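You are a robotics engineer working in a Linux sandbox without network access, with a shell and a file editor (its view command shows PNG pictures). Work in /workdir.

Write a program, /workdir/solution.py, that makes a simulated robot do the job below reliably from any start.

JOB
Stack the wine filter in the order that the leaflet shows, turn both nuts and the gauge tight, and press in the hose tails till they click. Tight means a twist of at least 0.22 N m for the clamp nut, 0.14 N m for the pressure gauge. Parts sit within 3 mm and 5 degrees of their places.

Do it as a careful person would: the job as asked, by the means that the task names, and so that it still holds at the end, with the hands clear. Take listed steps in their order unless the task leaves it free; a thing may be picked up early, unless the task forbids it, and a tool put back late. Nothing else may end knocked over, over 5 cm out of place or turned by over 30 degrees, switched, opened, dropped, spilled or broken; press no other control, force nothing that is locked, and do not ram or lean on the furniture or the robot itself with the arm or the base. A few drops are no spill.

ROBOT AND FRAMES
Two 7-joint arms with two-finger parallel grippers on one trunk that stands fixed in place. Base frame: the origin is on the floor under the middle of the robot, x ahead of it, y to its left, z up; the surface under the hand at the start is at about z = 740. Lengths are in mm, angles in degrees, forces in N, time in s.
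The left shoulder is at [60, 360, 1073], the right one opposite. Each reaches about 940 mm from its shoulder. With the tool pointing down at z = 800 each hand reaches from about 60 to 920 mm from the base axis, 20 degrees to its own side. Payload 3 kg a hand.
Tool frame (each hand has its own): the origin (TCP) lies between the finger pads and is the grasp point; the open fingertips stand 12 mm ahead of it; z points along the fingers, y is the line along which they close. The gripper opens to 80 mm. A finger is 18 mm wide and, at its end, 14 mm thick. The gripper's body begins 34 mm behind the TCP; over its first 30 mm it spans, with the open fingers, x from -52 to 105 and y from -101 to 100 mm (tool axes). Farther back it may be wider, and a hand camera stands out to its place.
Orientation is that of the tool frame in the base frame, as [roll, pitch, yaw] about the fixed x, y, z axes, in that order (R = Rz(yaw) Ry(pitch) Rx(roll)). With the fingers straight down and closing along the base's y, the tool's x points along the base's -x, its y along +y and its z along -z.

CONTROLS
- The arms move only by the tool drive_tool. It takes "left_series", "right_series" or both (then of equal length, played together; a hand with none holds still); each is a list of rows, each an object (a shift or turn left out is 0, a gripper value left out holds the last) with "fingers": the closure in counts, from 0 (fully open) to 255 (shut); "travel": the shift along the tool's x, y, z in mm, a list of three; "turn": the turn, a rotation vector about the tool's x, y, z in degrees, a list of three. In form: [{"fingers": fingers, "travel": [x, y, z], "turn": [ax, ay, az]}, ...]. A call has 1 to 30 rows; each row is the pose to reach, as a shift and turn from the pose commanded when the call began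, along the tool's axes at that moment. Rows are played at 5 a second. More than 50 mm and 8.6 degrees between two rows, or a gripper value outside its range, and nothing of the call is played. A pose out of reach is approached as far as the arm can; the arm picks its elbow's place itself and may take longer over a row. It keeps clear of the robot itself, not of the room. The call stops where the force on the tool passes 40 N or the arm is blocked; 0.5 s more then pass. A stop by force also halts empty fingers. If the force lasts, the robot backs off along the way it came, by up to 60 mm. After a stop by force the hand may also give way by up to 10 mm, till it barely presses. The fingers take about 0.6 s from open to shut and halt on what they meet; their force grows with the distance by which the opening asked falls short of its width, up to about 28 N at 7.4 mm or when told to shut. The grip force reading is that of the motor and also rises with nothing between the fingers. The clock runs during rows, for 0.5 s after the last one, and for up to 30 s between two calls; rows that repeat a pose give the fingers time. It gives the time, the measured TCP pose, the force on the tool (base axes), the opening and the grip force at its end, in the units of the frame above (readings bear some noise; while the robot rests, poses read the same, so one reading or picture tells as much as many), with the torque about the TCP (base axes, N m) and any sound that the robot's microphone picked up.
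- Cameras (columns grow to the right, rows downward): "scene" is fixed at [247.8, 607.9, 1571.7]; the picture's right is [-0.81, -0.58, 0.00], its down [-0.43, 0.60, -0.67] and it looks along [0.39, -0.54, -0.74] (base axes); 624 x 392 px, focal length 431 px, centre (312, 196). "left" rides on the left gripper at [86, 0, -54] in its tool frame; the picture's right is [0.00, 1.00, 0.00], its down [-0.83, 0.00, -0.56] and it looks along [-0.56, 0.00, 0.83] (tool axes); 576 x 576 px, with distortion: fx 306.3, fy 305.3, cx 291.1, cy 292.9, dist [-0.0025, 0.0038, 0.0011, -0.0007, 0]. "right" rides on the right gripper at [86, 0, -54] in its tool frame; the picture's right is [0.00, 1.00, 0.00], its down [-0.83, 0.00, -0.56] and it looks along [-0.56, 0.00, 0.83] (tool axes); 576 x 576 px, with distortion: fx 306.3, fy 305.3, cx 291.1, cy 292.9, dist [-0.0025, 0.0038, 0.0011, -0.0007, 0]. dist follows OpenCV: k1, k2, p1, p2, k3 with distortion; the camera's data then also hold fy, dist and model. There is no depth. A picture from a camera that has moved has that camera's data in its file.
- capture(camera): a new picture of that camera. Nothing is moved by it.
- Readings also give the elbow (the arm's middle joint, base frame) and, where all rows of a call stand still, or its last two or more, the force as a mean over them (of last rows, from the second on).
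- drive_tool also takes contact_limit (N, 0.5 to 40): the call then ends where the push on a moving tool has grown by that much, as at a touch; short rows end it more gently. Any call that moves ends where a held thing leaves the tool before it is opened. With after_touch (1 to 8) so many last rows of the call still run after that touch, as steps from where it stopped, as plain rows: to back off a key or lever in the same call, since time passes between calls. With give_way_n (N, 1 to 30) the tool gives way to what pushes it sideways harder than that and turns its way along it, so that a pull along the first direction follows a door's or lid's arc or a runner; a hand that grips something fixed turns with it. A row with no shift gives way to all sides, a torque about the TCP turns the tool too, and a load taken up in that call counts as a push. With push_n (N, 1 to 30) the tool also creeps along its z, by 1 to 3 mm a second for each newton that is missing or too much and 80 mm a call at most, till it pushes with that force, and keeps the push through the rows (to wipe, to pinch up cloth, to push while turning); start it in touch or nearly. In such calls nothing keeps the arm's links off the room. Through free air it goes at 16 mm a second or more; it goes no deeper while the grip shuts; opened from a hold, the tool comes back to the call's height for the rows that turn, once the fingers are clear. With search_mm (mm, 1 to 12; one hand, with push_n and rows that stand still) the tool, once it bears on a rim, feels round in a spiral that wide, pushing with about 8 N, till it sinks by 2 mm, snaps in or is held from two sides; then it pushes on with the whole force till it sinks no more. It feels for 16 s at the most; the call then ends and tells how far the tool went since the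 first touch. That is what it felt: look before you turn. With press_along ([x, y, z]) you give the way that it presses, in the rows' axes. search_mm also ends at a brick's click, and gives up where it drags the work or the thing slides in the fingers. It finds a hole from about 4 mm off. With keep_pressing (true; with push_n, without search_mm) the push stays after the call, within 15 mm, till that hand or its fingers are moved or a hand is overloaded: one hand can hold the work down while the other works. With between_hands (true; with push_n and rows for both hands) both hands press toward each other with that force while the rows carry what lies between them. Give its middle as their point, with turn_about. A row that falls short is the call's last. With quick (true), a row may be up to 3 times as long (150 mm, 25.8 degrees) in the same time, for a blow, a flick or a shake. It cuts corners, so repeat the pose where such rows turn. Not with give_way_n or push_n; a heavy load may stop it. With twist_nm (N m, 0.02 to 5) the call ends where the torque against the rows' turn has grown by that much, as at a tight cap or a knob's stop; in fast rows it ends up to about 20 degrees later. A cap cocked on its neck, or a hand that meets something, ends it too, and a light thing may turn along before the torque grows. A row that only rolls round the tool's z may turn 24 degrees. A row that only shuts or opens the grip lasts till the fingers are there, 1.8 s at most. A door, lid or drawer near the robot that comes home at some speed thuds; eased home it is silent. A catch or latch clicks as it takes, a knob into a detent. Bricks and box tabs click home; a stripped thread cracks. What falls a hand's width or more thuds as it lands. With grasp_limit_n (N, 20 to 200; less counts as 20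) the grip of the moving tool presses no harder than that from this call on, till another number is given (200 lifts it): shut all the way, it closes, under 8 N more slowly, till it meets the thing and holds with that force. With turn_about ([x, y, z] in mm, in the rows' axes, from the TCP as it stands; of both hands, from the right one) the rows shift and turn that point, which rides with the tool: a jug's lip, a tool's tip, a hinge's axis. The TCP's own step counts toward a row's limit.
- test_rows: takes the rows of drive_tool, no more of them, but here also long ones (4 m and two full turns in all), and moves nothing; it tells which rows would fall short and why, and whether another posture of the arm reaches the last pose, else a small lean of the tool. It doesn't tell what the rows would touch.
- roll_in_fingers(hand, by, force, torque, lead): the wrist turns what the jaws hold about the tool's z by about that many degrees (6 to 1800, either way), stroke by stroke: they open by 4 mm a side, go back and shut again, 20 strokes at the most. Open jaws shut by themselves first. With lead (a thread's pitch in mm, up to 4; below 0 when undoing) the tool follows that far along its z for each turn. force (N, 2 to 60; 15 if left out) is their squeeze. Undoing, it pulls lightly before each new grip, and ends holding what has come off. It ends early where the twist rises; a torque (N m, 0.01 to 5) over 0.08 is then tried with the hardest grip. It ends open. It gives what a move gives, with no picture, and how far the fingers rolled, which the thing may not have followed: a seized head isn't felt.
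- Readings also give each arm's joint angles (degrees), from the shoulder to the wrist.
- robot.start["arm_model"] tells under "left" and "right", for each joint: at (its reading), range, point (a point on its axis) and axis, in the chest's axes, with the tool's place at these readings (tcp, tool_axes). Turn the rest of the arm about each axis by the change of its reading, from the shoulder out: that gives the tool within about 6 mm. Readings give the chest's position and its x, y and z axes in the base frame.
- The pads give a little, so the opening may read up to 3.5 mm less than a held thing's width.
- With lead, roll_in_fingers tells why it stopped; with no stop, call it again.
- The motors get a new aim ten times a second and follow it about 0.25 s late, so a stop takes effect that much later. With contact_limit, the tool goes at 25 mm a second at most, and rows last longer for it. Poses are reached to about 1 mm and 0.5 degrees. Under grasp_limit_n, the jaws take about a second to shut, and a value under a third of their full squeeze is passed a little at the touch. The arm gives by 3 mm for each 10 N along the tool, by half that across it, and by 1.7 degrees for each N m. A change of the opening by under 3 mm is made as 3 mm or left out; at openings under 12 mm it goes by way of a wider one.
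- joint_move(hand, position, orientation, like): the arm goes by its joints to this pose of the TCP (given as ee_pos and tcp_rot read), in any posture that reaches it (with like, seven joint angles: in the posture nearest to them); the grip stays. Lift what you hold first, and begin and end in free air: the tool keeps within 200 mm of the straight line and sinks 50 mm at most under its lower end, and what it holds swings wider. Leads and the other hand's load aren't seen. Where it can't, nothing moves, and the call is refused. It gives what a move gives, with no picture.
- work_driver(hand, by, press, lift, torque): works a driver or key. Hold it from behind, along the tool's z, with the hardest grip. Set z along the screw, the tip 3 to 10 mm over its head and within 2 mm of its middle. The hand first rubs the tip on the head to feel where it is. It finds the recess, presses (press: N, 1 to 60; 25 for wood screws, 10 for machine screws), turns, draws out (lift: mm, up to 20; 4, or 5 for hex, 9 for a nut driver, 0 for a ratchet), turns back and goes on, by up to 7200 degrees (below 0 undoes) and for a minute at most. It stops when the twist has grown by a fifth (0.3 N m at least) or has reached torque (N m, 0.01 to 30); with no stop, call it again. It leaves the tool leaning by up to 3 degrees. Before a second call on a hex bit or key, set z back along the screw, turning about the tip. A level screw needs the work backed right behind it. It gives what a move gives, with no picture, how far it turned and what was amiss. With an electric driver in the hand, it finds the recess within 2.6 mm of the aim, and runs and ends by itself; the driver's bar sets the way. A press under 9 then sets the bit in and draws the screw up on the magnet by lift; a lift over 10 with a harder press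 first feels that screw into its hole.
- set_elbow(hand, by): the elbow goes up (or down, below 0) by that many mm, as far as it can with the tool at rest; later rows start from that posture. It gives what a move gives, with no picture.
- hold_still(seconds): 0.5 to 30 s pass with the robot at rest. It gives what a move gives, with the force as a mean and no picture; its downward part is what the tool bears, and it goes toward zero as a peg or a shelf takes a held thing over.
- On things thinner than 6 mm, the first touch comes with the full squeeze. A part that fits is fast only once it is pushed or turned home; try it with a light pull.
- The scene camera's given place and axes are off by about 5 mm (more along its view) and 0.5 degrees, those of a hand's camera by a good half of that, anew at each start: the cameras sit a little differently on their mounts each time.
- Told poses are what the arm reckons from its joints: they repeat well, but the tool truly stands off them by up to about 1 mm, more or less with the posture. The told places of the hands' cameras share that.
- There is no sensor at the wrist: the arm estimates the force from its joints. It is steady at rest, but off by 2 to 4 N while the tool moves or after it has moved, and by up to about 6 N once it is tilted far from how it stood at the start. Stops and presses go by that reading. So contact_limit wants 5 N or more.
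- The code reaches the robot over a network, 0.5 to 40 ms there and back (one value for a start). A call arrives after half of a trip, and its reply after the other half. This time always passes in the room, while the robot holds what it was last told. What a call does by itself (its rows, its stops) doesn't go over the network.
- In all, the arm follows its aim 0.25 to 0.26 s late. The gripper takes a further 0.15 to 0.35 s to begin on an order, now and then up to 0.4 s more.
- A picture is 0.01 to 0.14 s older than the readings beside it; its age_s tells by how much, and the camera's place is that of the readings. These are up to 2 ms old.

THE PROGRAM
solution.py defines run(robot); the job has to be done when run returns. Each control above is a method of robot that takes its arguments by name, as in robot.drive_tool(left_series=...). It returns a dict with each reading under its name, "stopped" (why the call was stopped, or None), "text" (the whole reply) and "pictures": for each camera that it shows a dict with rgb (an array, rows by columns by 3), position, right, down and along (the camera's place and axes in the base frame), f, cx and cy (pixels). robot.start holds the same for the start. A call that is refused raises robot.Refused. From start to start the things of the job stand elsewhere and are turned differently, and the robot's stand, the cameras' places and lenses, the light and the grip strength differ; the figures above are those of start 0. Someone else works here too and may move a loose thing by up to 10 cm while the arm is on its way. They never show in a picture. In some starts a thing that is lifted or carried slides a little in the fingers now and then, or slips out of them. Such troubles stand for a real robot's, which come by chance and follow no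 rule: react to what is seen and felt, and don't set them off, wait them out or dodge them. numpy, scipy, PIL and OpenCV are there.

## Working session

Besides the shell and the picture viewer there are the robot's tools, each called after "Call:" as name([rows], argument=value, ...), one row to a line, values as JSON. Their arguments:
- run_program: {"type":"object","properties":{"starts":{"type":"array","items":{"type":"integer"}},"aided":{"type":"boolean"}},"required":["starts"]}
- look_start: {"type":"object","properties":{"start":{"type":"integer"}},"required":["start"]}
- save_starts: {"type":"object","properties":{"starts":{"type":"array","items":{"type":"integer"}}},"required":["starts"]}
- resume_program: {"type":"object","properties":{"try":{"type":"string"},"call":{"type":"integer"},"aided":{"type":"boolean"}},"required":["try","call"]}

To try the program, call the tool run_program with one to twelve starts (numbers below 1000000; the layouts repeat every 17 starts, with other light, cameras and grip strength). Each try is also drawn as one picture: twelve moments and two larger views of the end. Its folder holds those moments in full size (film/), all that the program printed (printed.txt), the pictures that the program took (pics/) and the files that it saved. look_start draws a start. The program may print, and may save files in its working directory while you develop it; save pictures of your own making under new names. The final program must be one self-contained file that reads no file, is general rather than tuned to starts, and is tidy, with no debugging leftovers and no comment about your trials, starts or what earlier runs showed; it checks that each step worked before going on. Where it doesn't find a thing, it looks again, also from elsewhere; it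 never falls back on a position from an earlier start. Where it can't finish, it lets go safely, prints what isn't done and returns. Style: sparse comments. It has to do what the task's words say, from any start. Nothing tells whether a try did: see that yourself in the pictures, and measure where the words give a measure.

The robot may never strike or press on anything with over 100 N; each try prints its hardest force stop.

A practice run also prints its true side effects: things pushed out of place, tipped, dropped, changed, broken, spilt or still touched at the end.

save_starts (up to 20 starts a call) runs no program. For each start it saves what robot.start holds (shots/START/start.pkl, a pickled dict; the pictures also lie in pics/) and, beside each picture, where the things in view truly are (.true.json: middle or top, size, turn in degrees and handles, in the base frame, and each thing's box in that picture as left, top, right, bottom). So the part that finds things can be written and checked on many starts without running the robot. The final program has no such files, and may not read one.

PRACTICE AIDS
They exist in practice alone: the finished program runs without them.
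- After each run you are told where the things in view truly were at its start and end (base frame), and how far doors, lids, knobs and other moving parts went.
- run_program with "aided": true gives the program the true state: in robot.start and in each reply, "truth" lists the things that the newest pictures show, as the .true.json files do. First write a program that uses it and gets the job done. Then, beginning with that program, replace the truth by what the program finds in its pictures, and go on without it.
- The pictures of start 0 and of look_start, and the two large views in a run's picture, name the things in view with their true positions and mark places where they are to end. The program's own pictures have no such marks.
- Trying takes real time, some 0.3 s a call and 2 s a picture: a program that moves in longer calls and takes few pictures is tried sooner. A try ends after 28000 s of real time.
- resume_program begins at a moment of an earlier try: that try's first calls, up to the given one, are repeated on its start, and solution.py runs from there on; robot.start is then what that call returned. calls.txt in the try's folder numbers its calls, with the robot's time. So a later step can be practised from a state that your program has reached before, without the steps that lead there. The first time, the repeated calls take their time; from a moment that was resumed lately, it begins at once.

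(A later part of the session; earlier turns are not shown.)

Call:
run_program(starts=[122,123,125,126,127,128,129,130,132,133,134,135])

```text
start 122: the program ran to its end; ended at 1088 s after 488 calls; force stops 0; side effects: none; picture: runs/023_start122/film.png
truly, at the start (base frame, mm): white filter disc middle [551.0, -235.0, 759.0], turned -90.0 degrees; blue filter plate middle [686.0, 463.0, 747.0], turned 1.0 degrees; white filter disc middle [621.0, -193.0, 759.0], turned -94.0 degrees; yellow filter plate middle [436.0, 287.0, 747.0], turned -103.0 degrees; black filter disc middle [551.0, -305.0, 759.0], turned -90.0 degrees; blue filter plate middle [626.0, 292.0, 747.0], turned -27.0 degrees; brown filter disc middle [555.0, -163.0, 759.0], turned -86.0 degrees; yellow filter plate middle [768.0, 616.0, 747.0], turned -148.0 degrees; brown filter disc middle [621.0, -267.0, 759.0], turned -92.0 degrees; head plate middle [554.0, -52.0, 753.0], turned -8.0 degrees; spacer middle [718.0, 4.0, 748.0], turned 41.0 degrees; spacer middle [331.0, -75.0, 748.0], turned -62.0 degrees; clamp nut middle [839.0, -131.0, 750.0], turned 106.0 degrees; clamp nut middle [447.0, -287.0, 750.0], turned 65.0 degrees; pressure gauge middle [684.0, -350.0, 759.0], turned 1.0 degrees; red hose tail middle [850.0, -278.0, 751.0], turned -137.0 degrees
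truly, at the end (base frame, mm): blue filter plate middle [613.0, 100.0, 779.0], turned -90.0 degrees; yellow filter plate middle [613.0, 100.0, 794.0], turned -90.0 degrees; blue filter plate middle [613.0, 101.0, 809.0], turned -90.0 degrees; yellow filter plate middle [613.0, 100.0, 824.0], turned 90.0 degrees; head plate middle [613.0, 100.0, 845.0], turned 90.0 degrees; spacer middle [613.0, 165.0, 854.0], turned 54.0 degrees; spacer middle [613.0, 36.0, 854.0], turned 12.0 degrees; clamp nut middle [613.0, 35.0, 879.0], turned 99.0 degrees; clamp nut middle [613.0, 165.0, 879.0], turned 139.0 degrees; pressure gauge middle [613.0, 100.0, 873.0], turned 9.0 degrees; red hose tail middle [548.0, 152.0, 784.0], turned 136.0 degrees; green hose tail middle [911.0, -95.0, 751.0], turned -4.0 degrees
there is no way to get at the green tail; looking again
there is no way to get at the green tail; looking again
there is no way to get at the green tail; looking again
there is no way to get at the green tail; looking again
there is no way to get at the green tail; looking again
there is no way to get at the green tail; looking again
there is no way to get at the green tail; looking again
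there is no way to get at the green tail; looking again
there is no way to get at the green tail; looking again
there is no way to get at the green tail; looking again
there is no way to get at the green tail; looking again
there is no way to get at the green tail; giving up
Not done: green tail

start 123: the program ran to its end; ended at 681 s after 469 calls; force stops 0; side effects: none; picture: runs/023_start123/film.png
truly, at the start (base frame, mm): white filter disc middle [601.0, -285.0, 759.0], turned -90.0 degrees; blue filter plate middle [672.0, 418.0, 747.0], turned 166.0 degrees; white filter disc middle [666.0, -247.0, 759.0], turned -90.0 degrees; yellow filter plate middle [783.0, 258.0, 747.0], turned 106.0 degrees; black filter disc middle [601.0, -355.0, 759.0], turned -90.0 degrees; blue filter plate middle [488.0, 252.0, 747.0], turned 25.0 degrees; brown filter disc middle [601.0, -215.0, 759.0], turned -90.0 degrees; yellow filter plate middle [827.0, 559.0, 747.0], turned -145.0 degrees; brown filter disc middle [668.0, -313.0, 759.0], turned -86.0 degrees; head plate middle [389.0, -112.0, 753.0], turned 74.0 degrees; spacer middle [423.0, -240.0, 748.0], turned -52.0 degrees; spacer middle [759.0, -56.0, 748.0], turned -55.0 degrees; clamp nut middle [805.0, -426.0, 750.0], turned -90.0 degrees; clamp nut middle [698.0, -122.0, 750.0], turned -167.0 degrees; pressure gauge middle [781.0, 69.0, 759.0], turned 101.0 degrees; red hose tail middle [636.0, -421.0, 751.0], turned -13.0 degrees
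truly, at the end (base frame, mm): blue filter plate middle [663.0, 50.0, 779.0], turned 90.0 degrees; yellow filter plate middle [663.0, 50.0, 794.0], turned 90.0 degrees; blue filter plate middle [663.0, 49.0, 809.0], turned 90.0 degrees; yellow filter plate middle [663.0, 50.0, 824.0], turned 90.0 degrees; head plate middle [663.0, 50.0, 845.0], turned 90.0 degrees; spacer middle [663.0, 115.0, 854.0], turned 24.0 degrees; spacer middle [663.0, -15.0, 854.0], turned -128.0 degrees; clamp nut middle [663.0, -15.0, 879.0], turned -136.0 degrees; clamp nut middle [663.0, 115.0, 879.0], turned 163.0 degrees; pressure gauge middle [663.0, 50.0, 873.0], turned -161.0 degrees; red hose tail middle [598.0, 102.0, 784.0], turned 135.0 degrees
The filter is assembled.

start 125: the program ran to its end; ended at 2340 s after 489 calls; force stops 1, the hardest at 40 N; side effects: none; picture: runs/023_start125/film.png
truly, at the start (base frame, mm): white filter disc middle [551.0, -335.0, 759.0], turned -90.0 degrees; blue filter plate middle [502.0, 363.0, 747.0], turned 172.0 degrees; white filter disc middle [614.0, -300.0, 759.0], turned -90.0 degrees; yellow filter plate middle [536.0, 207.0, 747.0], turned -3.0 degrees; black filter disc middle [551.0, -405.0, 759.0], turned -90.0 degrees; blue filter plate middle [697.0, 310.0, 747.0], turned 74.0 degrees; brown filter disc middle [551.0, -265.0, 759.0], turned -90.0 degrees; yellow filter plate middle [571.0, 524.0, 747.0], turned 72.0 degrees; brown filter disc middle [618.0, -376.0, 759.0], turned -82.0 degrees; head plate middle [600.0, -159.0, 753.0], turned 8.0 degrees; spacer middle [745.0, -464.0, 748.0], turned 176.0 degrees; spacer middle [495.0, -548.0, 748.0], turned -114.0 degrees; clamp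 nut middle [445.0, -349.0, 750.0], turned 58.0 degrees; clamp nut middle [832.0, -307.0, 750.0], turned -168.0 degrees; pressure gauge middle [721.0, -291.0, 764.0], turned -80.0 degrees; red hose tail middle [716.0, 37.0, 751.0], turned 3.0 degrees
truly, at the end (base frame, mm): blue filter plate middle [613.0, 0.0, 809.0], turned -90.0 degrees; yellow filter plate middle [613.0, 0.0, 794.0], turned -90.0 degrees; blue filter plate middle [613.0, 0.0, 779.0], turned 90.0 degrees; yellow filter plate middle [613.0, 0.0, 824.0], turned 90.0 degrees; head plate middle [613.0, -1.0, 845.0], turned -90.0 degrees; spacer middle [613.0, 65.0, 854.0], turned 116.0 degrees; spacer middle [612.0, -66.0, 854.0], turned -99.0 degrees; clamp nut middle [612.0, -65.0, 879.0], turned 96.0 degrees; clamp nut middle [613.0, 65.0, 879.0], turned 176.0 degrees; pressure gauge middle [613.0, -1.0, 873.0], turned -102.0 degrees; red hose tail middle [716.0, 37.0, 751.0], turned 3.0 degrees; green hose tail middle [672.0, -476.0, 751.0], turned -145.0 degrees
the left arm was stopped: stopped in row 5 (left hand): the held thing left the tool; the commanded pose is now the measured one; looking again
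the left arm fell short; looking again
the arms can't reach the red tail; looking again
the arms can't reach the red tail; looking again
the arms can't reach the red tail; looking again
the arms can't reach the red tail; looking again
the arms can't reach the red tail; looking again
the arms can't reach the red tail; looking again
the arms can't reach the red tail; looking again
the arms can't reach the red tail; looking again
the arms can't reach the red tail; looking again
the arms can't reach the red tail; looking again
the arms can't reach the red tail; giving up
Not done: red tail, green tail

start 126: the program ran to its end; ended at 1076 s after 476 calls; force stops 0; side effects: none; picture: runs/023_start126/film.png
truly, at the start (base frame, mm): white filter disc middle [551.0, -385.0, 759.0], turned -90.0 degrees; blue filter plate middle [698.0, 234.0, 747.0], turned -32.0 degrees; white filter disc middle [614.0, -350.0, 759.0], turned -90.0 degrees; yellow filter plate middle [657.0, 122.0, 747.0], turned 0.0 degrees; black filter disc middle [547.0, -456.0, 759.0], turned -89.0 degrees; blue filter plate middle [387.0, 56.0, 747.0], turned 75.0 degrees; brown filter disc middle [547.0, -318.0, 759.0], turned -93.0 degrees; yellow filter plate middle [503.0, 363.0, 747.0], turned -18.0 degrees; brown filter disc middle [622.0, -429.0, 759.0], turned -92.0 degrees; head plate middle [718.0, -76.0, 753.0], turned -101.0 degrees; spacer middle [844.0, -350.0, 748.0], turned 124.0 degrees; spacer middle [441.0, -248.0, 748.0], turned 82.0 degrees; clamp nut middle [717.0, -209.0, 750.0], turned -8.0 degrees; clamp nut middle [397.0, -473.0, 750.0], turned -135.0 degrees; pressure gauge middle [591.0, -196.0, 759.0], turned -25.0 degrees; red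 hose tail middle [654.0, -517.0, 751.0], turned 170.0 degrees
truly, at the end (base frame, mm): blue filter plate middle [613.0, -50.0, 779.0], turned -90.0 degrees; yellow filter plate middle [613.0, -50.0, 794.0], turned -90.0 degrees; blue filter plate middle [613.0, -50.0, 809.0], turned 90.0 degrees; yellow filter plate middle [614.0, -50.0, 824.0], turned -90.0 degrees; head plate middle [613.0, -50.0, 845.0], turned 90.0 degrees; spacer middle [613.0, -115.0, 854.0], turned 97.0 degrees; spacer middle [613.0, 15.0, 854.0], turned 157.0 degrees; clamp nut middle [613.0, 15.0, 879.0], turned -8.0 degrees; clamp nut middle [613.0, -115.0, 879.0], turned -97.0 degrees; pressure gauge middle [613.0, -50.0, 873.0], turned -2.0 degrees; red hose tail middle [548.0, 3.0, 785.0], turned 105.0 degrees; green hose tail middle [777.0, -472.0, 751.0], turned -113.0 degrees
there is no way to get at the green tail; looking again
there is no way to get at the green tail; looking again
there is no way to get at the green tail; looking again
there is no way to get at the green tail; looking again
there is no way to get at the green tail; looking again
there is no way to get at the green tail; looking again
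there is no way to get at the green tail; looking again
there is no way to get at the green tail; looking again
there is no way to get at the green tail; looking again
there is no way to get at the green tail; looking again
there is no way to get at the green tail; looking again
there is no way to get at the green tail; giving up
Not done: green tail

start 127: the program ran to its end; ended at 1095 s after 502 calls; force stops 0; side effects: none; picture: runs/023_start127/film.png
truly, at the start (base frame, mm): white filter disc middle [551.0, -185.0, 759.0], turned -90.0 degrees; blue filter plate middle [756.0, 532.0, 747.0], turned 0.0 degrees; white filter disc middle [614.0, -150.0, 759.0], turned -90.0 degrees; yellow filter plate middle [663.0, 320.0, 747.0], turned 6.0 degrees; black filter disc middle [551.0, -255.0, 759.0], turned -90.0 degrees; blue filter plate middle [681.0, 426.0, 747.0], turned -8.0 degrees; brown filter disc middle [548.0, -112.0, 759.0], turned -92.0 degrees; yellow filter plate middle [604.0, 692.0, 747.0], turned 168.0 degrees; brown filter disc middle [614.0, -220.0, 759.0], turned -90.0 degrees; head plate middle [431.0, 128.0, 753.0], turned 106.0 degrees; spacer middle [788.0, -55.0, 748.0], turned 175.0 degrees; spacer middle [534.0, -8.0, 748.0], turned -135.0 degrees; clamp nut middle [832.0, -240.0, 750.0], turned 98.0 degrees; clamp nut middle [431.0, -1.0, 750.0], turned -100.0 degrees; pressure gauge middle [728.0, 82.0, 759.0], turned -88.0 degrees; red hose tail middle [640.0, -71.0, 751.0], turned 21.0 degrees
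truly, at the end (base frame, mm): blue filter plate middle [613.0, 149.0, 779.0], turned -90.0 degrees; yellow filter plate middle [613.0, 149.0, 824.0], turned -90.0 degrees; blue filter plate middle [613.0, 149.0, 809.0], turned -90.0 degrees; yellow filter plate middle [613.0, 150.0, 794.0], turned 90.0 degrees; head plate middle [613.0, 150.0, 845.0], turned 90.0 degrees; spacer middle [613.0, 85.0, 854.0], turned -158.0 degrees; spacer middle [613.0, 215.0, 854.0], turned -76.0 degrees; clamp nut middle [613.0, 85.0, 879.0], turned 68.0 degrees; clamp nut middle [613.0, 215.0, 879.0], turned -47.0 degrees; pressure gauge middle [744.0, 18.0, 759.0], turned 104.0 degrees; red hose tail middle [640.0, -71.0, 751.0], turned 21.0 degrees; green hose tail middle [713.0, -3.0, 751.0], turned 79.0 degrees
the blue plate has moved; looking again
the left arm was stopped: stopped in row 3 (left hand): the held thing left the tool; the commanded pose is now the measured one; looking again
there is no way to get at the gauge; looking again
there is no way to get at the gauge; looking again
there is no way to get at the gauge; looking again
there is no way to get at the gauge; looking again
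there is no way to get at the gauge; looking again
there is no way to get at the gauge; looking again
there is no way to get at the gauge; looking again
there is no way to get at the gauge; looking again
there is no way to get at the gauge; looking again
there is no way to get at the gauge; looking again
there is no way to get at the gauge; giving up
Not done: gauge, red tail, green tail

start 128: the program ran to its end; ended at 604 s after 373 calls; force stops 0; side effects: none; picture: runs/023_start128/film.png
truly, at the start (base frame, mm): white filter disc middle [595.0, -287.0, 759.0], turned -90.0 degrees; blue filter plate middle [648.0, 382.0, 747.0], turned -5.0 degrees; white filter disc middle [670.0, -252.0, 759.0], turned -96.0 degrees; yellow filter plate middle [684.0, 200.0, 747.0], turned -176.0 degrees; black filter disc middle [601.0, -355.0, 759.0], turned -90.0 degrees; blue filter plate middle [674.0, 282.0, 747.0], turned -3.0 degrees; brown filter disc middle [601.0, -215.0, 759.0], turned -90.0 degrees; yellow filter plate middle [667.0, 579.0, 747.0], turned -143.0 degrees; brown filter disc middle [664.0, -320.0, 759.0], turned -90.0 degrees; head plate middle [547.0, -137.0, 753.0], turned -180.0 degrees; spacer middle [742.0, -69.0, 748.0], turned 126.0 degrees; spacer middle [864.0, -227.0, 748.0], turned -6.0 degrees; clamp nut middle [414.0, -79.0, 750.0], turned 71.0 degrees; clamp nut middle [678.0, -416.0, 750.0], turned 81.0 degrees; pressure gauge middle [749.0, -453.0, 759.0], turned 168.0 degrees; red hose tail middle [940.0, -272.0, 751.0], turned -57.0 degrees
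truly, at the end (base frame, mm): blue filter plate middle [663.0, 50.0, 779.0], turned -90.0 degrees; yellow filter plate middle [664.0, 50.0, 824.0], turned 90.0 degrees; blue filter plate middle [663.0, 50.0, 809.0], turned -90.0 degrees; brown filter disc middle [442.0, 80.0, 742.0], turned -16.0 degrees; yellow filter plate middle [663.0, 50.0, 794.0], turned 90.0 degrees; head plate middle [547.0, -137.0, 753.0], turned -180.0 degrees; spacer middle [742.0, -69.0, 748.0], turned 126.0 degrees; spacer middle [864.0, -227.0, 748.0], turned -6.0 degrees; clamp nut middle [414.0, -79.0, 750.0], turned 71.0 degrees; clamp nut middle [678.0, -416.0, 750.0], turned 81.0 degrees; pressure gauge middle [749.0, -453.0, 759.0], turned 168.0 degrees; red hose tail middle [940.0, -272.0, 751.0], turned -57.0 degrees; green hose tail middle [428.0, -214.0, 751.0], turned 90.0 degrees
the filter's base moved while it was being measured; looking again
the right arm fell short; looking again
the right arm fell short; looking again
the right arm fell short; looking again
the right arm fell short; looking again
the right arm fell short; looking again
the right arm fell short; looking again
the right arm fell short; looking again
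the brown disc has moved; looking again
the right arm fell short; looking again
the right arm fell short; looking again
the right arm fell short; looking again
the right arm fell short; giving up
Not done: brown disc, head plate, spacer, spacer, nut, nut, gauge, red tail, green tail

start 129: the program ran to its end; ended at 875 s after 557 calls; force stops 1, the hardest at 40 N; side effects: none; picture: runs/023_start129/film.png
truly, at the start (base frame, mm): white filter disc middle [551.0, -335.0, 759.0], turned -90.0 degrees; blue filter plate middle [800.0, 367.0, 747.0], turned 154.0 degrees; white filter disc middle [617.0, -299.0, 759.0], turned -89.0 degrees; yellow filter plate middle [767.0, 132.0, 747.0], turned 111.0 degrees; black filter disc middle [551.0, -405.0, 759.0], turned -90.0 degrees; blue filter plate middle [484.0, 271.0, 747.0], turned 116.0 degrees; brown filter disc middle [547.0, -264.0, 759.0], turned -87.0 degrees; yellow filter plate middle [559.0, 492.0, 747.0], turned -36.0 degrees; brown filter disc middle [616.0, -377.0, 759.0], turned -92.0 degrees; head plate middle [416.0, -77.0, 753.0], turned 107.0 degrees; spacer middle [800.0, -407.0, 748.0], turned -78.0 degrees; spacer middle [708.0, -391.0, 753.0], turned 19.0 degrees; clamp nut middle [784.0, -511.0, 750.0], turned -79.0 degrees; clamp nut middle [455.0, -446.0, 750.0], turned -178.0 degrees; pressure gauge middle [656.0, -154.0, 759.0], turned 5.0 degrees; red hose tail middle [557.0, -171.0, 751.0], turned 31.0 degrees
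truly, at the end (base frame, mm): blue filter plate middle [613.0, 0.0, 779.0], turned 90.0 degrees; yellow filter plate middle [613.0, 0.0, 794.0], turned 90.0 degrees; blue filter plate middle [613.0, 0.0, 809.0], turned 90.0 degrees; yellow filter plate middle [613.0, 0.0, 824.0], turned -90.0 degrees; head plate middle [613.0, -1.0, 845.0], turned 90.0 degrees; spacer middle [613.0, 64.0, 854.0], turned -66.0 degrees; spacer middle [613.0, -65.0, 854.0], turned 50.0 degrees; clamp nut middle [613.0, 65.0, 879.0], turned -79.0 degrees; pressure gauge middle [613.0, -1.0, 873.0], turned -18.0 degrees; red hose tail middle [548.0, 52.0, 785.0], turned 169.0 degrees
the filter's base moved while it was being measured; looking again
the blue plate has moved; looking again
The filter is assembled.

start 130: the program ran to its end; ended at 827 s after 515 calls; force stops 2, the hardest at 40 N; side effects: none; picture: runs/023_start130/film.png
truly, at the start (base frame, mm): white filter disc middle [551.0, -185.0, 759.0], turned -90.0 degrees; blue filter plate middle [824.0, 492.0, 747.0], turned 1.0 degrees; white filter disc middle [614.0, -150.0, 759.0], turned -90.0 degrees; yellow filter plate middle [727.0, 299.0, 747.0], turned -179.0 degrees; black filter disc middle [551.0, -255.0, 759.0], turned -90.0 degrees; blue filter plate middle [538.0, 439.0, 747.0], turned -1.0 degrees; brown filter disc middle [549.0, -115.0, 759.0], turned -89.0 degrees; yellow filter plate middle [574.0, 667.0, 747.0], turned -70.0 degrees; brown filter disc middle [614.0, -220.0, 759.0], turned -90.0 degrees; head plate middle [381.0, 12.0, 753.0], turned -94.0 degrees; spacer middle [810.0, -354.0, 748.0], turned 47.0 degrees; spacer middle [521.0, -24.0, 748.0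], turned 31.0 degrees; clamp nut middle [890.0, -171.0, 750.0], turned -53.0 degrees; clamp nut middle [826.0, -279.0, 750.0], turned -26.0 degrees; pressure gauge middle [547.0, -345.0, 759.0], turned 69.0 degrees; red hose tail middle [632.0, -351.0, 751.0], turned -78.0 degrees
truly, at the end (base frame, mm): blue filter plate middle [613.0, 150.0, 779.0], turned -90.0 degrees; yellow filter plate middle [613.0, 151.0, 794.0], turned 90.0 degrees; blue filter plate middle [614.0, 150.0, 809.0], turned -90.0 degrees; yellow filter plate middle [614.0, 150.0, 824.0], turned -90.0 degrees; head plate middle [613.0, 150.0, 845.0], turned -90.0 degrees; spacer middle [613.0, 85.0, 854.0], turned 32.0 degrees; clamp nut middle [613.0, 85.0, 879.0], turned 42.0 degrees; pressure gauge middle [613.0, 150.0, 873.0], turned 77.0 degrees; red hose tail middle [548.0, 202.0, 784.0], turned 160.0 degrees; green hose tail middle [548.0, 98.0, 784.0], turned -129.0 degrees
the right arm was stopped: stopped in row 4 (right hand): the held thing left the tool; the commanded pose is now the measured one; looking again
something is in the way of the green tail; looking again
The filter is assembled.

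start 132: the program ran to its end; ended at 1070 s after 479 calls; force stops 0; side effects: none; picture: runs/023_start132/film.png
truly, at the start (base frame, mm): white filter disc middle [551.0, -235.0, 759.0], turned -90.0 degrees; blue filter plate middle [658.0, 429.0, 747.0], turned -1.0 degrees; white filter disc middle [622.0, -196.0, 759.0], turned -95.0 degrees; yellow filter plate middle [597.0, 265.0, 747.0], turned -7.0 degrees; black filter disc middle [551.0, -305.0, 759.0], turned -90.0 degrees; blue filter plate middle [613.0, 351.0, 747.0], turned 2.0 degrees; brown filter disc middle [549.0, -172.0, 759.0], turned -90.0 degrees; yellow filter plate middle [543.0, 562.0, 747.0], turned 148.0 degrees; brown filter disc middle [614.0, -270.0, 759.0], turned -90.0 degrees; head plate middle [557.0, -58.0, 753.0], turned 3.0 degrees; spacer middle [650.0, -347.0, 751.0], turned -112.0 degrees; spacer middle [458.0, -215.0, 748.0], turned -90.0 degrees; clamp nut middle [430.0, -67.0, 750.0], turned 157.0 degrees; clamp nut middle [591.0, -447.0, 750.0], turned -5.0 degrees; pressure gauge middle [828.0, -345.0, 759.0], turned 55.0 degrees; red hose tail middle [816.0, -82.0, 751.0], turned -27.0 degrees
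truly, at the end (base frame, mm): blue filter plate middle [613.0, 100.0, 779.0], turned -90.0 degrees; yellow filter plate middle [613.0, 100.0, 824.0], turned -90.0 degrees; blue filter plate middle [613.0, 100.0, 809.0], turned -90.0 degrees; yellow filter plate middle [613.0, 100.0, 794.0], turned 90.0 degrees; head plate middle [613.0, 100.0, 845.0], turned 90.0 degrees; spacer middle [613.0, 35.0, 854.0], turned -171.0 degrees; spacer middle [613.0, 165.0, 854.0], turned 6.0 degrees; clamp nut middle [613.0, 165.0, 879.0], turned -144.0 degrees; clamp nut middle [613.0, 35.0, 879.0], turned -6.0 degrees; pressure gauge middle [613.0, 100.0, 873.0], turned 62.0 degrees; red hose tail middle [816.0, -82.0, 751.0], turned -27.0 degrees; green hose tail middle [684.0, -427.0, 751.0], turned 147.0 degrees
the head plate isn't down in its place; looking again
there is no way to get at the red tail; looking again
there is no way to get at the red tail; looking again
there is no way to get at the red tail; looking again
there is no way to get at the red tail; looking again
there is no way to get at the red tail; looking again
there is no way to get at the red tail; looking again
there is no way to get at the red tail; looking again
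there is no way to get at the red tail; looking again
there is no way to get at the red tail; looking again
there is no way to get at the red tail; looking again
there is no way to get at the red tail; looking again
there is no way to get at the red tail; giving up
Not done: red tail, green tail

start 133: the program ran to its end; ended at 790 s after 514 calls; force stops 1, the hardest at 40 N; side effects: none; picture: runs/023_start133/film.png
truly, at the start (base frame, mm): white filter disc middle [546.0, -130.0, 759.0], turned -95.0 degrees; blue filter plate middle [639.0, 552.0, 747.0], turned -3.0 degrees; white filter disc middle [614.0, -100.0, 759.0], turned -90.0 degrees; yellow filter plate middle [434.0, 191.0, 747.0], turned 100.0 degrees; black filter disc middle [551.0, -205.0, 759.0], turned -90.0 degrees; blue filter plate middle [692.0, 407.0, 747.0], turned -36.0 degrees; brown filter disc middle [551.0, -65.0, 759.0], turned -90.0 degrees; yellow filter plate middle [703.0, 718.0, 747.0], turned 75.0 degrees; brown filter disc middle [614.0, -170.0, 759.0], turned -90.0 degrees; head plate middle [585.0, 46.0, 753.0], turned -4.0 degrees; spacer middle [460.0, 41.0, 748.0], turned 122.0 degrees; spacer middle [378.0, -221.0, 748.0], turned 159.0 degrees; clamp nut middle [759.0, 147.0, 750.0], turned 149.0 degrees; clamp nut middle [655.0, -273.0, 750.0], turned -81.0 degrees; pressure gauge middle [758.0, -4.0, 759.0], turned -112.0 degrees; red hose tail middle [697.0, 44.0, 751.0], turned 100.0 degrees
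truly, at the end (base frame, mm): blue filter plate middle [613.0, 199.0, 809.0], turned -90.0 degrees; yellow filter plate middle [613.0, 201.0, 794.0], turned 90.0 degrees; blue filter plate middle [613.0, 200.0, 779.0], turned -90.0 degrees; yellow filter plate middle [614.0, 200.0, 824.0], turned -90.0 degrees; head plate middle [613.0, 200.0, 845.0], turned 90.0 degrees; spacer middle [613.0, 135.0, 854.0], turned 60.0 degrees; spacer middle [613.0, 265.0, 854.0], turned -153.0 degrees; clamp nut middle [613.0, 265.0, 879.0], turned 104.0 degrees; pressure gauge middle [613.0, 200.0, 873.0], turned -179.0 degrees; red hose tail middle [547.0, 252.0, 785.0], turned -130.0 degrees
the arms can't reach the yellow plate; looking again
The filter is assembled.

start 134: the program ran to its end; ended at 875 s after 535 calls; force stops 0; side effects: none; picture: runs/023_start134/film.png
truly, at the start (base frame, mm): white filter disc middle [551.0, -135.0, 759.0], turned -90.0 degrees; blue filter plate middle [551.0, 538.0, 747.0], turned 0.0 degrees; white filter disc middle [614.0, -100.0, 759.0], turned -90.0 degrees; yellow filter plate middle [414.0, 300.0, 747.0], turned -120.0 degrees; black filter disc middle [551.0, -205.0, 759.0], turned -90.0 degrees; blue filter plate middle [574.0, 391.0, 747.0], turned 31.0 degrees; brown filter disc middle [551.0, -65.0, 759.0], turned -90.0 degrees; yellow filter plate middle [447.0, 673.0, 747.0], turned 112.0 degrees; brown filter disc middle [614.0, -170.0, 759.0], turned -90.0 degrees; head plate middle [621.0, 34.0, 753.0], turned -3.0 degrees; spacer middle [481.0, 132.0, 748.0], turned -61.0 degrees; spacer middle [372.0, 145.0, 748.0], turned 147.0 degrees; clamp nut middle [813.0, -189.0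, 750.0], turned -83.0 degrees; clamp nut middle [708.0, -299.0, 750.0], turned -122.0 degrees; pressure gauge middle [741.0, 219.0, 759.0], turned 79.0 degrees; red hose tail middle [737.0, 138.0, 751.0], turned -49.0 degrees
truly, at the end (base frame, mm): blue filter plate middle [613.0, 200.0, 779.0], turned -90.0 degrees; yellow filter plate middle [613.0, 199.0, 794.0], turned -90.0 degrees; red hose tail middle [548.0, 252.0, 784.0], turned 141.0 degrees; green hose tail middle [548.0, 148.0, 784.0], turned -179.0 degrees
the yellow plate has moved; looking again
the left arm was stopped: stopped in row 14 (left hand): the held thing left the tool; the commanded pose is now the measured one; looking again
the left arm was stopped: stopped in row 4 (left hand): the held thing left the tool; the commanded pose is now the measured one; looking again
the arms can't reach the spacer; looking again
The filter is assembled.

start 135: the program ran to its end; ended at 762 s after 486 calls; force stops 0; side effects: none; picture: runs/023_start135/film.png
truly, at the start (base frame, mm): white filter disc middle [551.0, -285.0, 759.0], turned -90.0 degrees; blue filter plate middle [651.0, 517.0, 747.0], turned 147.0 degrees; white filter disc middle [618.0, -243.0, 759.0], turned -96.0 degrees; yellow filter plate middle [638.0, 219.0, 747.0], turned -180.0 degrees; black filter disc middle [551.0, -355.0, 759.0], turned -90.0 degrees; blue filter plate middle [677.0, 320.0, 747.0], turned -17.0 degrees; brown filter disc middle [554.0, -209.0, 759.0], turned -89.0 degrees; yellow filter plate middle [517.0, 385.0, 747.0], turned 93.0 degrees; brown filter disc middle [617.0, -326.0, 759.0], turned -87.0 degrees; head plate middle [615.0, -102.0, 753.0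], turned 9.0 degrees; spacer middle [699.0, -497.0, 748.0], turned 129.0 degrees; spacer middle [716.0, 127.0, 748.0], turned -102.0 degrees; clamp nut middle [810.0, -161.0, 750.0], turned 149.0 degrees; clamp nut middle [926.0, -219.0, 750.0], turned -91.0 degrees; pressure gauge middle [773.0, -431.0, 759.0], turned 132.0 degrees; red hose tail middle [817.0, -338.0, 751.0], turned 42.0 degrees
truly, at the end (base frame, mm): blue filter plate middle [614.0, 50.0, 779.0], turned 90.0 degrees; yellow filter plate middle [613.0, 50.0, 794.0], turned 90.0 degrees; blue filter plate middle [613.0, 50.0, 809.0], turned -90.0 degrees; yellow filter plate middle [614.0, 50.0, 824.0], turned 90.0 degrees; head plate middle [613.0, 51.0, 845.0], turned 90.0 degrees; spacer middle [613.0, 115.0, 854.0], turned 129.0 degrees; spacer middle [613.0, -15.0, 854.0], turned -8.0 degrees; clamp nut middle [613.0, 115.0, 879.0], turned 119.0 degrees; clamp nut middle [613.0, -15.0, 879.0], turned 82.0 degrees; pressure gauge middle [613.0, 51.0, 873.0], turned 139.0 degrees; red hose tail middle [549.0, 103.0, 785.0], turned -128.0 degrees; green hose tail middle [548.0, -2.0, 784.0], turned -178.0 degrees
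The filter is assembled.
```

```bash
cd /workdir; ls; wc -l src/*.py; cat build.sh; cat dev/x_fast.py; cat dev/lg.sh; ls runs | tail -20
```

```text
__pycache__
build.sh
dev
pics
resume.pkl
runs
shots
solution.py
src
start0
view
  226 src/a_core.py
  178 src/b_kit.py
  222 src/c_see.py
  175 src/d_world.py
  267 src/e_arm.py
  600 src/f_job.py
   91 src/z_dev.py
 1759 total
#!/bin/bash
# ./build.sh [final | extra.py]
cd /workdir
if [ "$1" = final ]; then cat src/[a-y]_*.py | grep -v '#D$' | sed 's/^\( *\)#F /\1/' > solution.py; else cat src/[a-z]_*.py $1 > solution.py; fi
python -m py_compile solution.py && wc -l solution.py


def _no_screw(self, height):
    arm = self.over_seat(self.kind.grip + height, self.kind.width + 16)
    self.seat.T = shifted(self.seat.T, self.seat.rest * UP * (height > 1))
    return arm, True
Job.screw = _no_screw
#!/bin/bash
# lg.sh run [all]
f=$(ls -d /workdir/runs/$1*|head -1)/log.txt
if [ -z "$2" ]; then grep -v '     \. ' $f | cut -c1-220; else sed -e 's/ q \[[^]]*\]//' -e 's/; the commanded pose.*got//' -e 's/stopped in row \([0-9]*\) ([a-z]* hand): the force on the tool changed by as much as was asked/TOUCH \1/' -e 's/\] \[[^]]*\] w/] w/' $f | cut -c1-250; fi
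019_start0
020_start0
020_start3
021_start0
022_start103
022_start104
022_start107
022_start114
023_start122
023_start123
023_start125
023_start126
023_start127
023_start128
023_start129
023_start130
023_start132
023_start133
023_start134
023_start135
```

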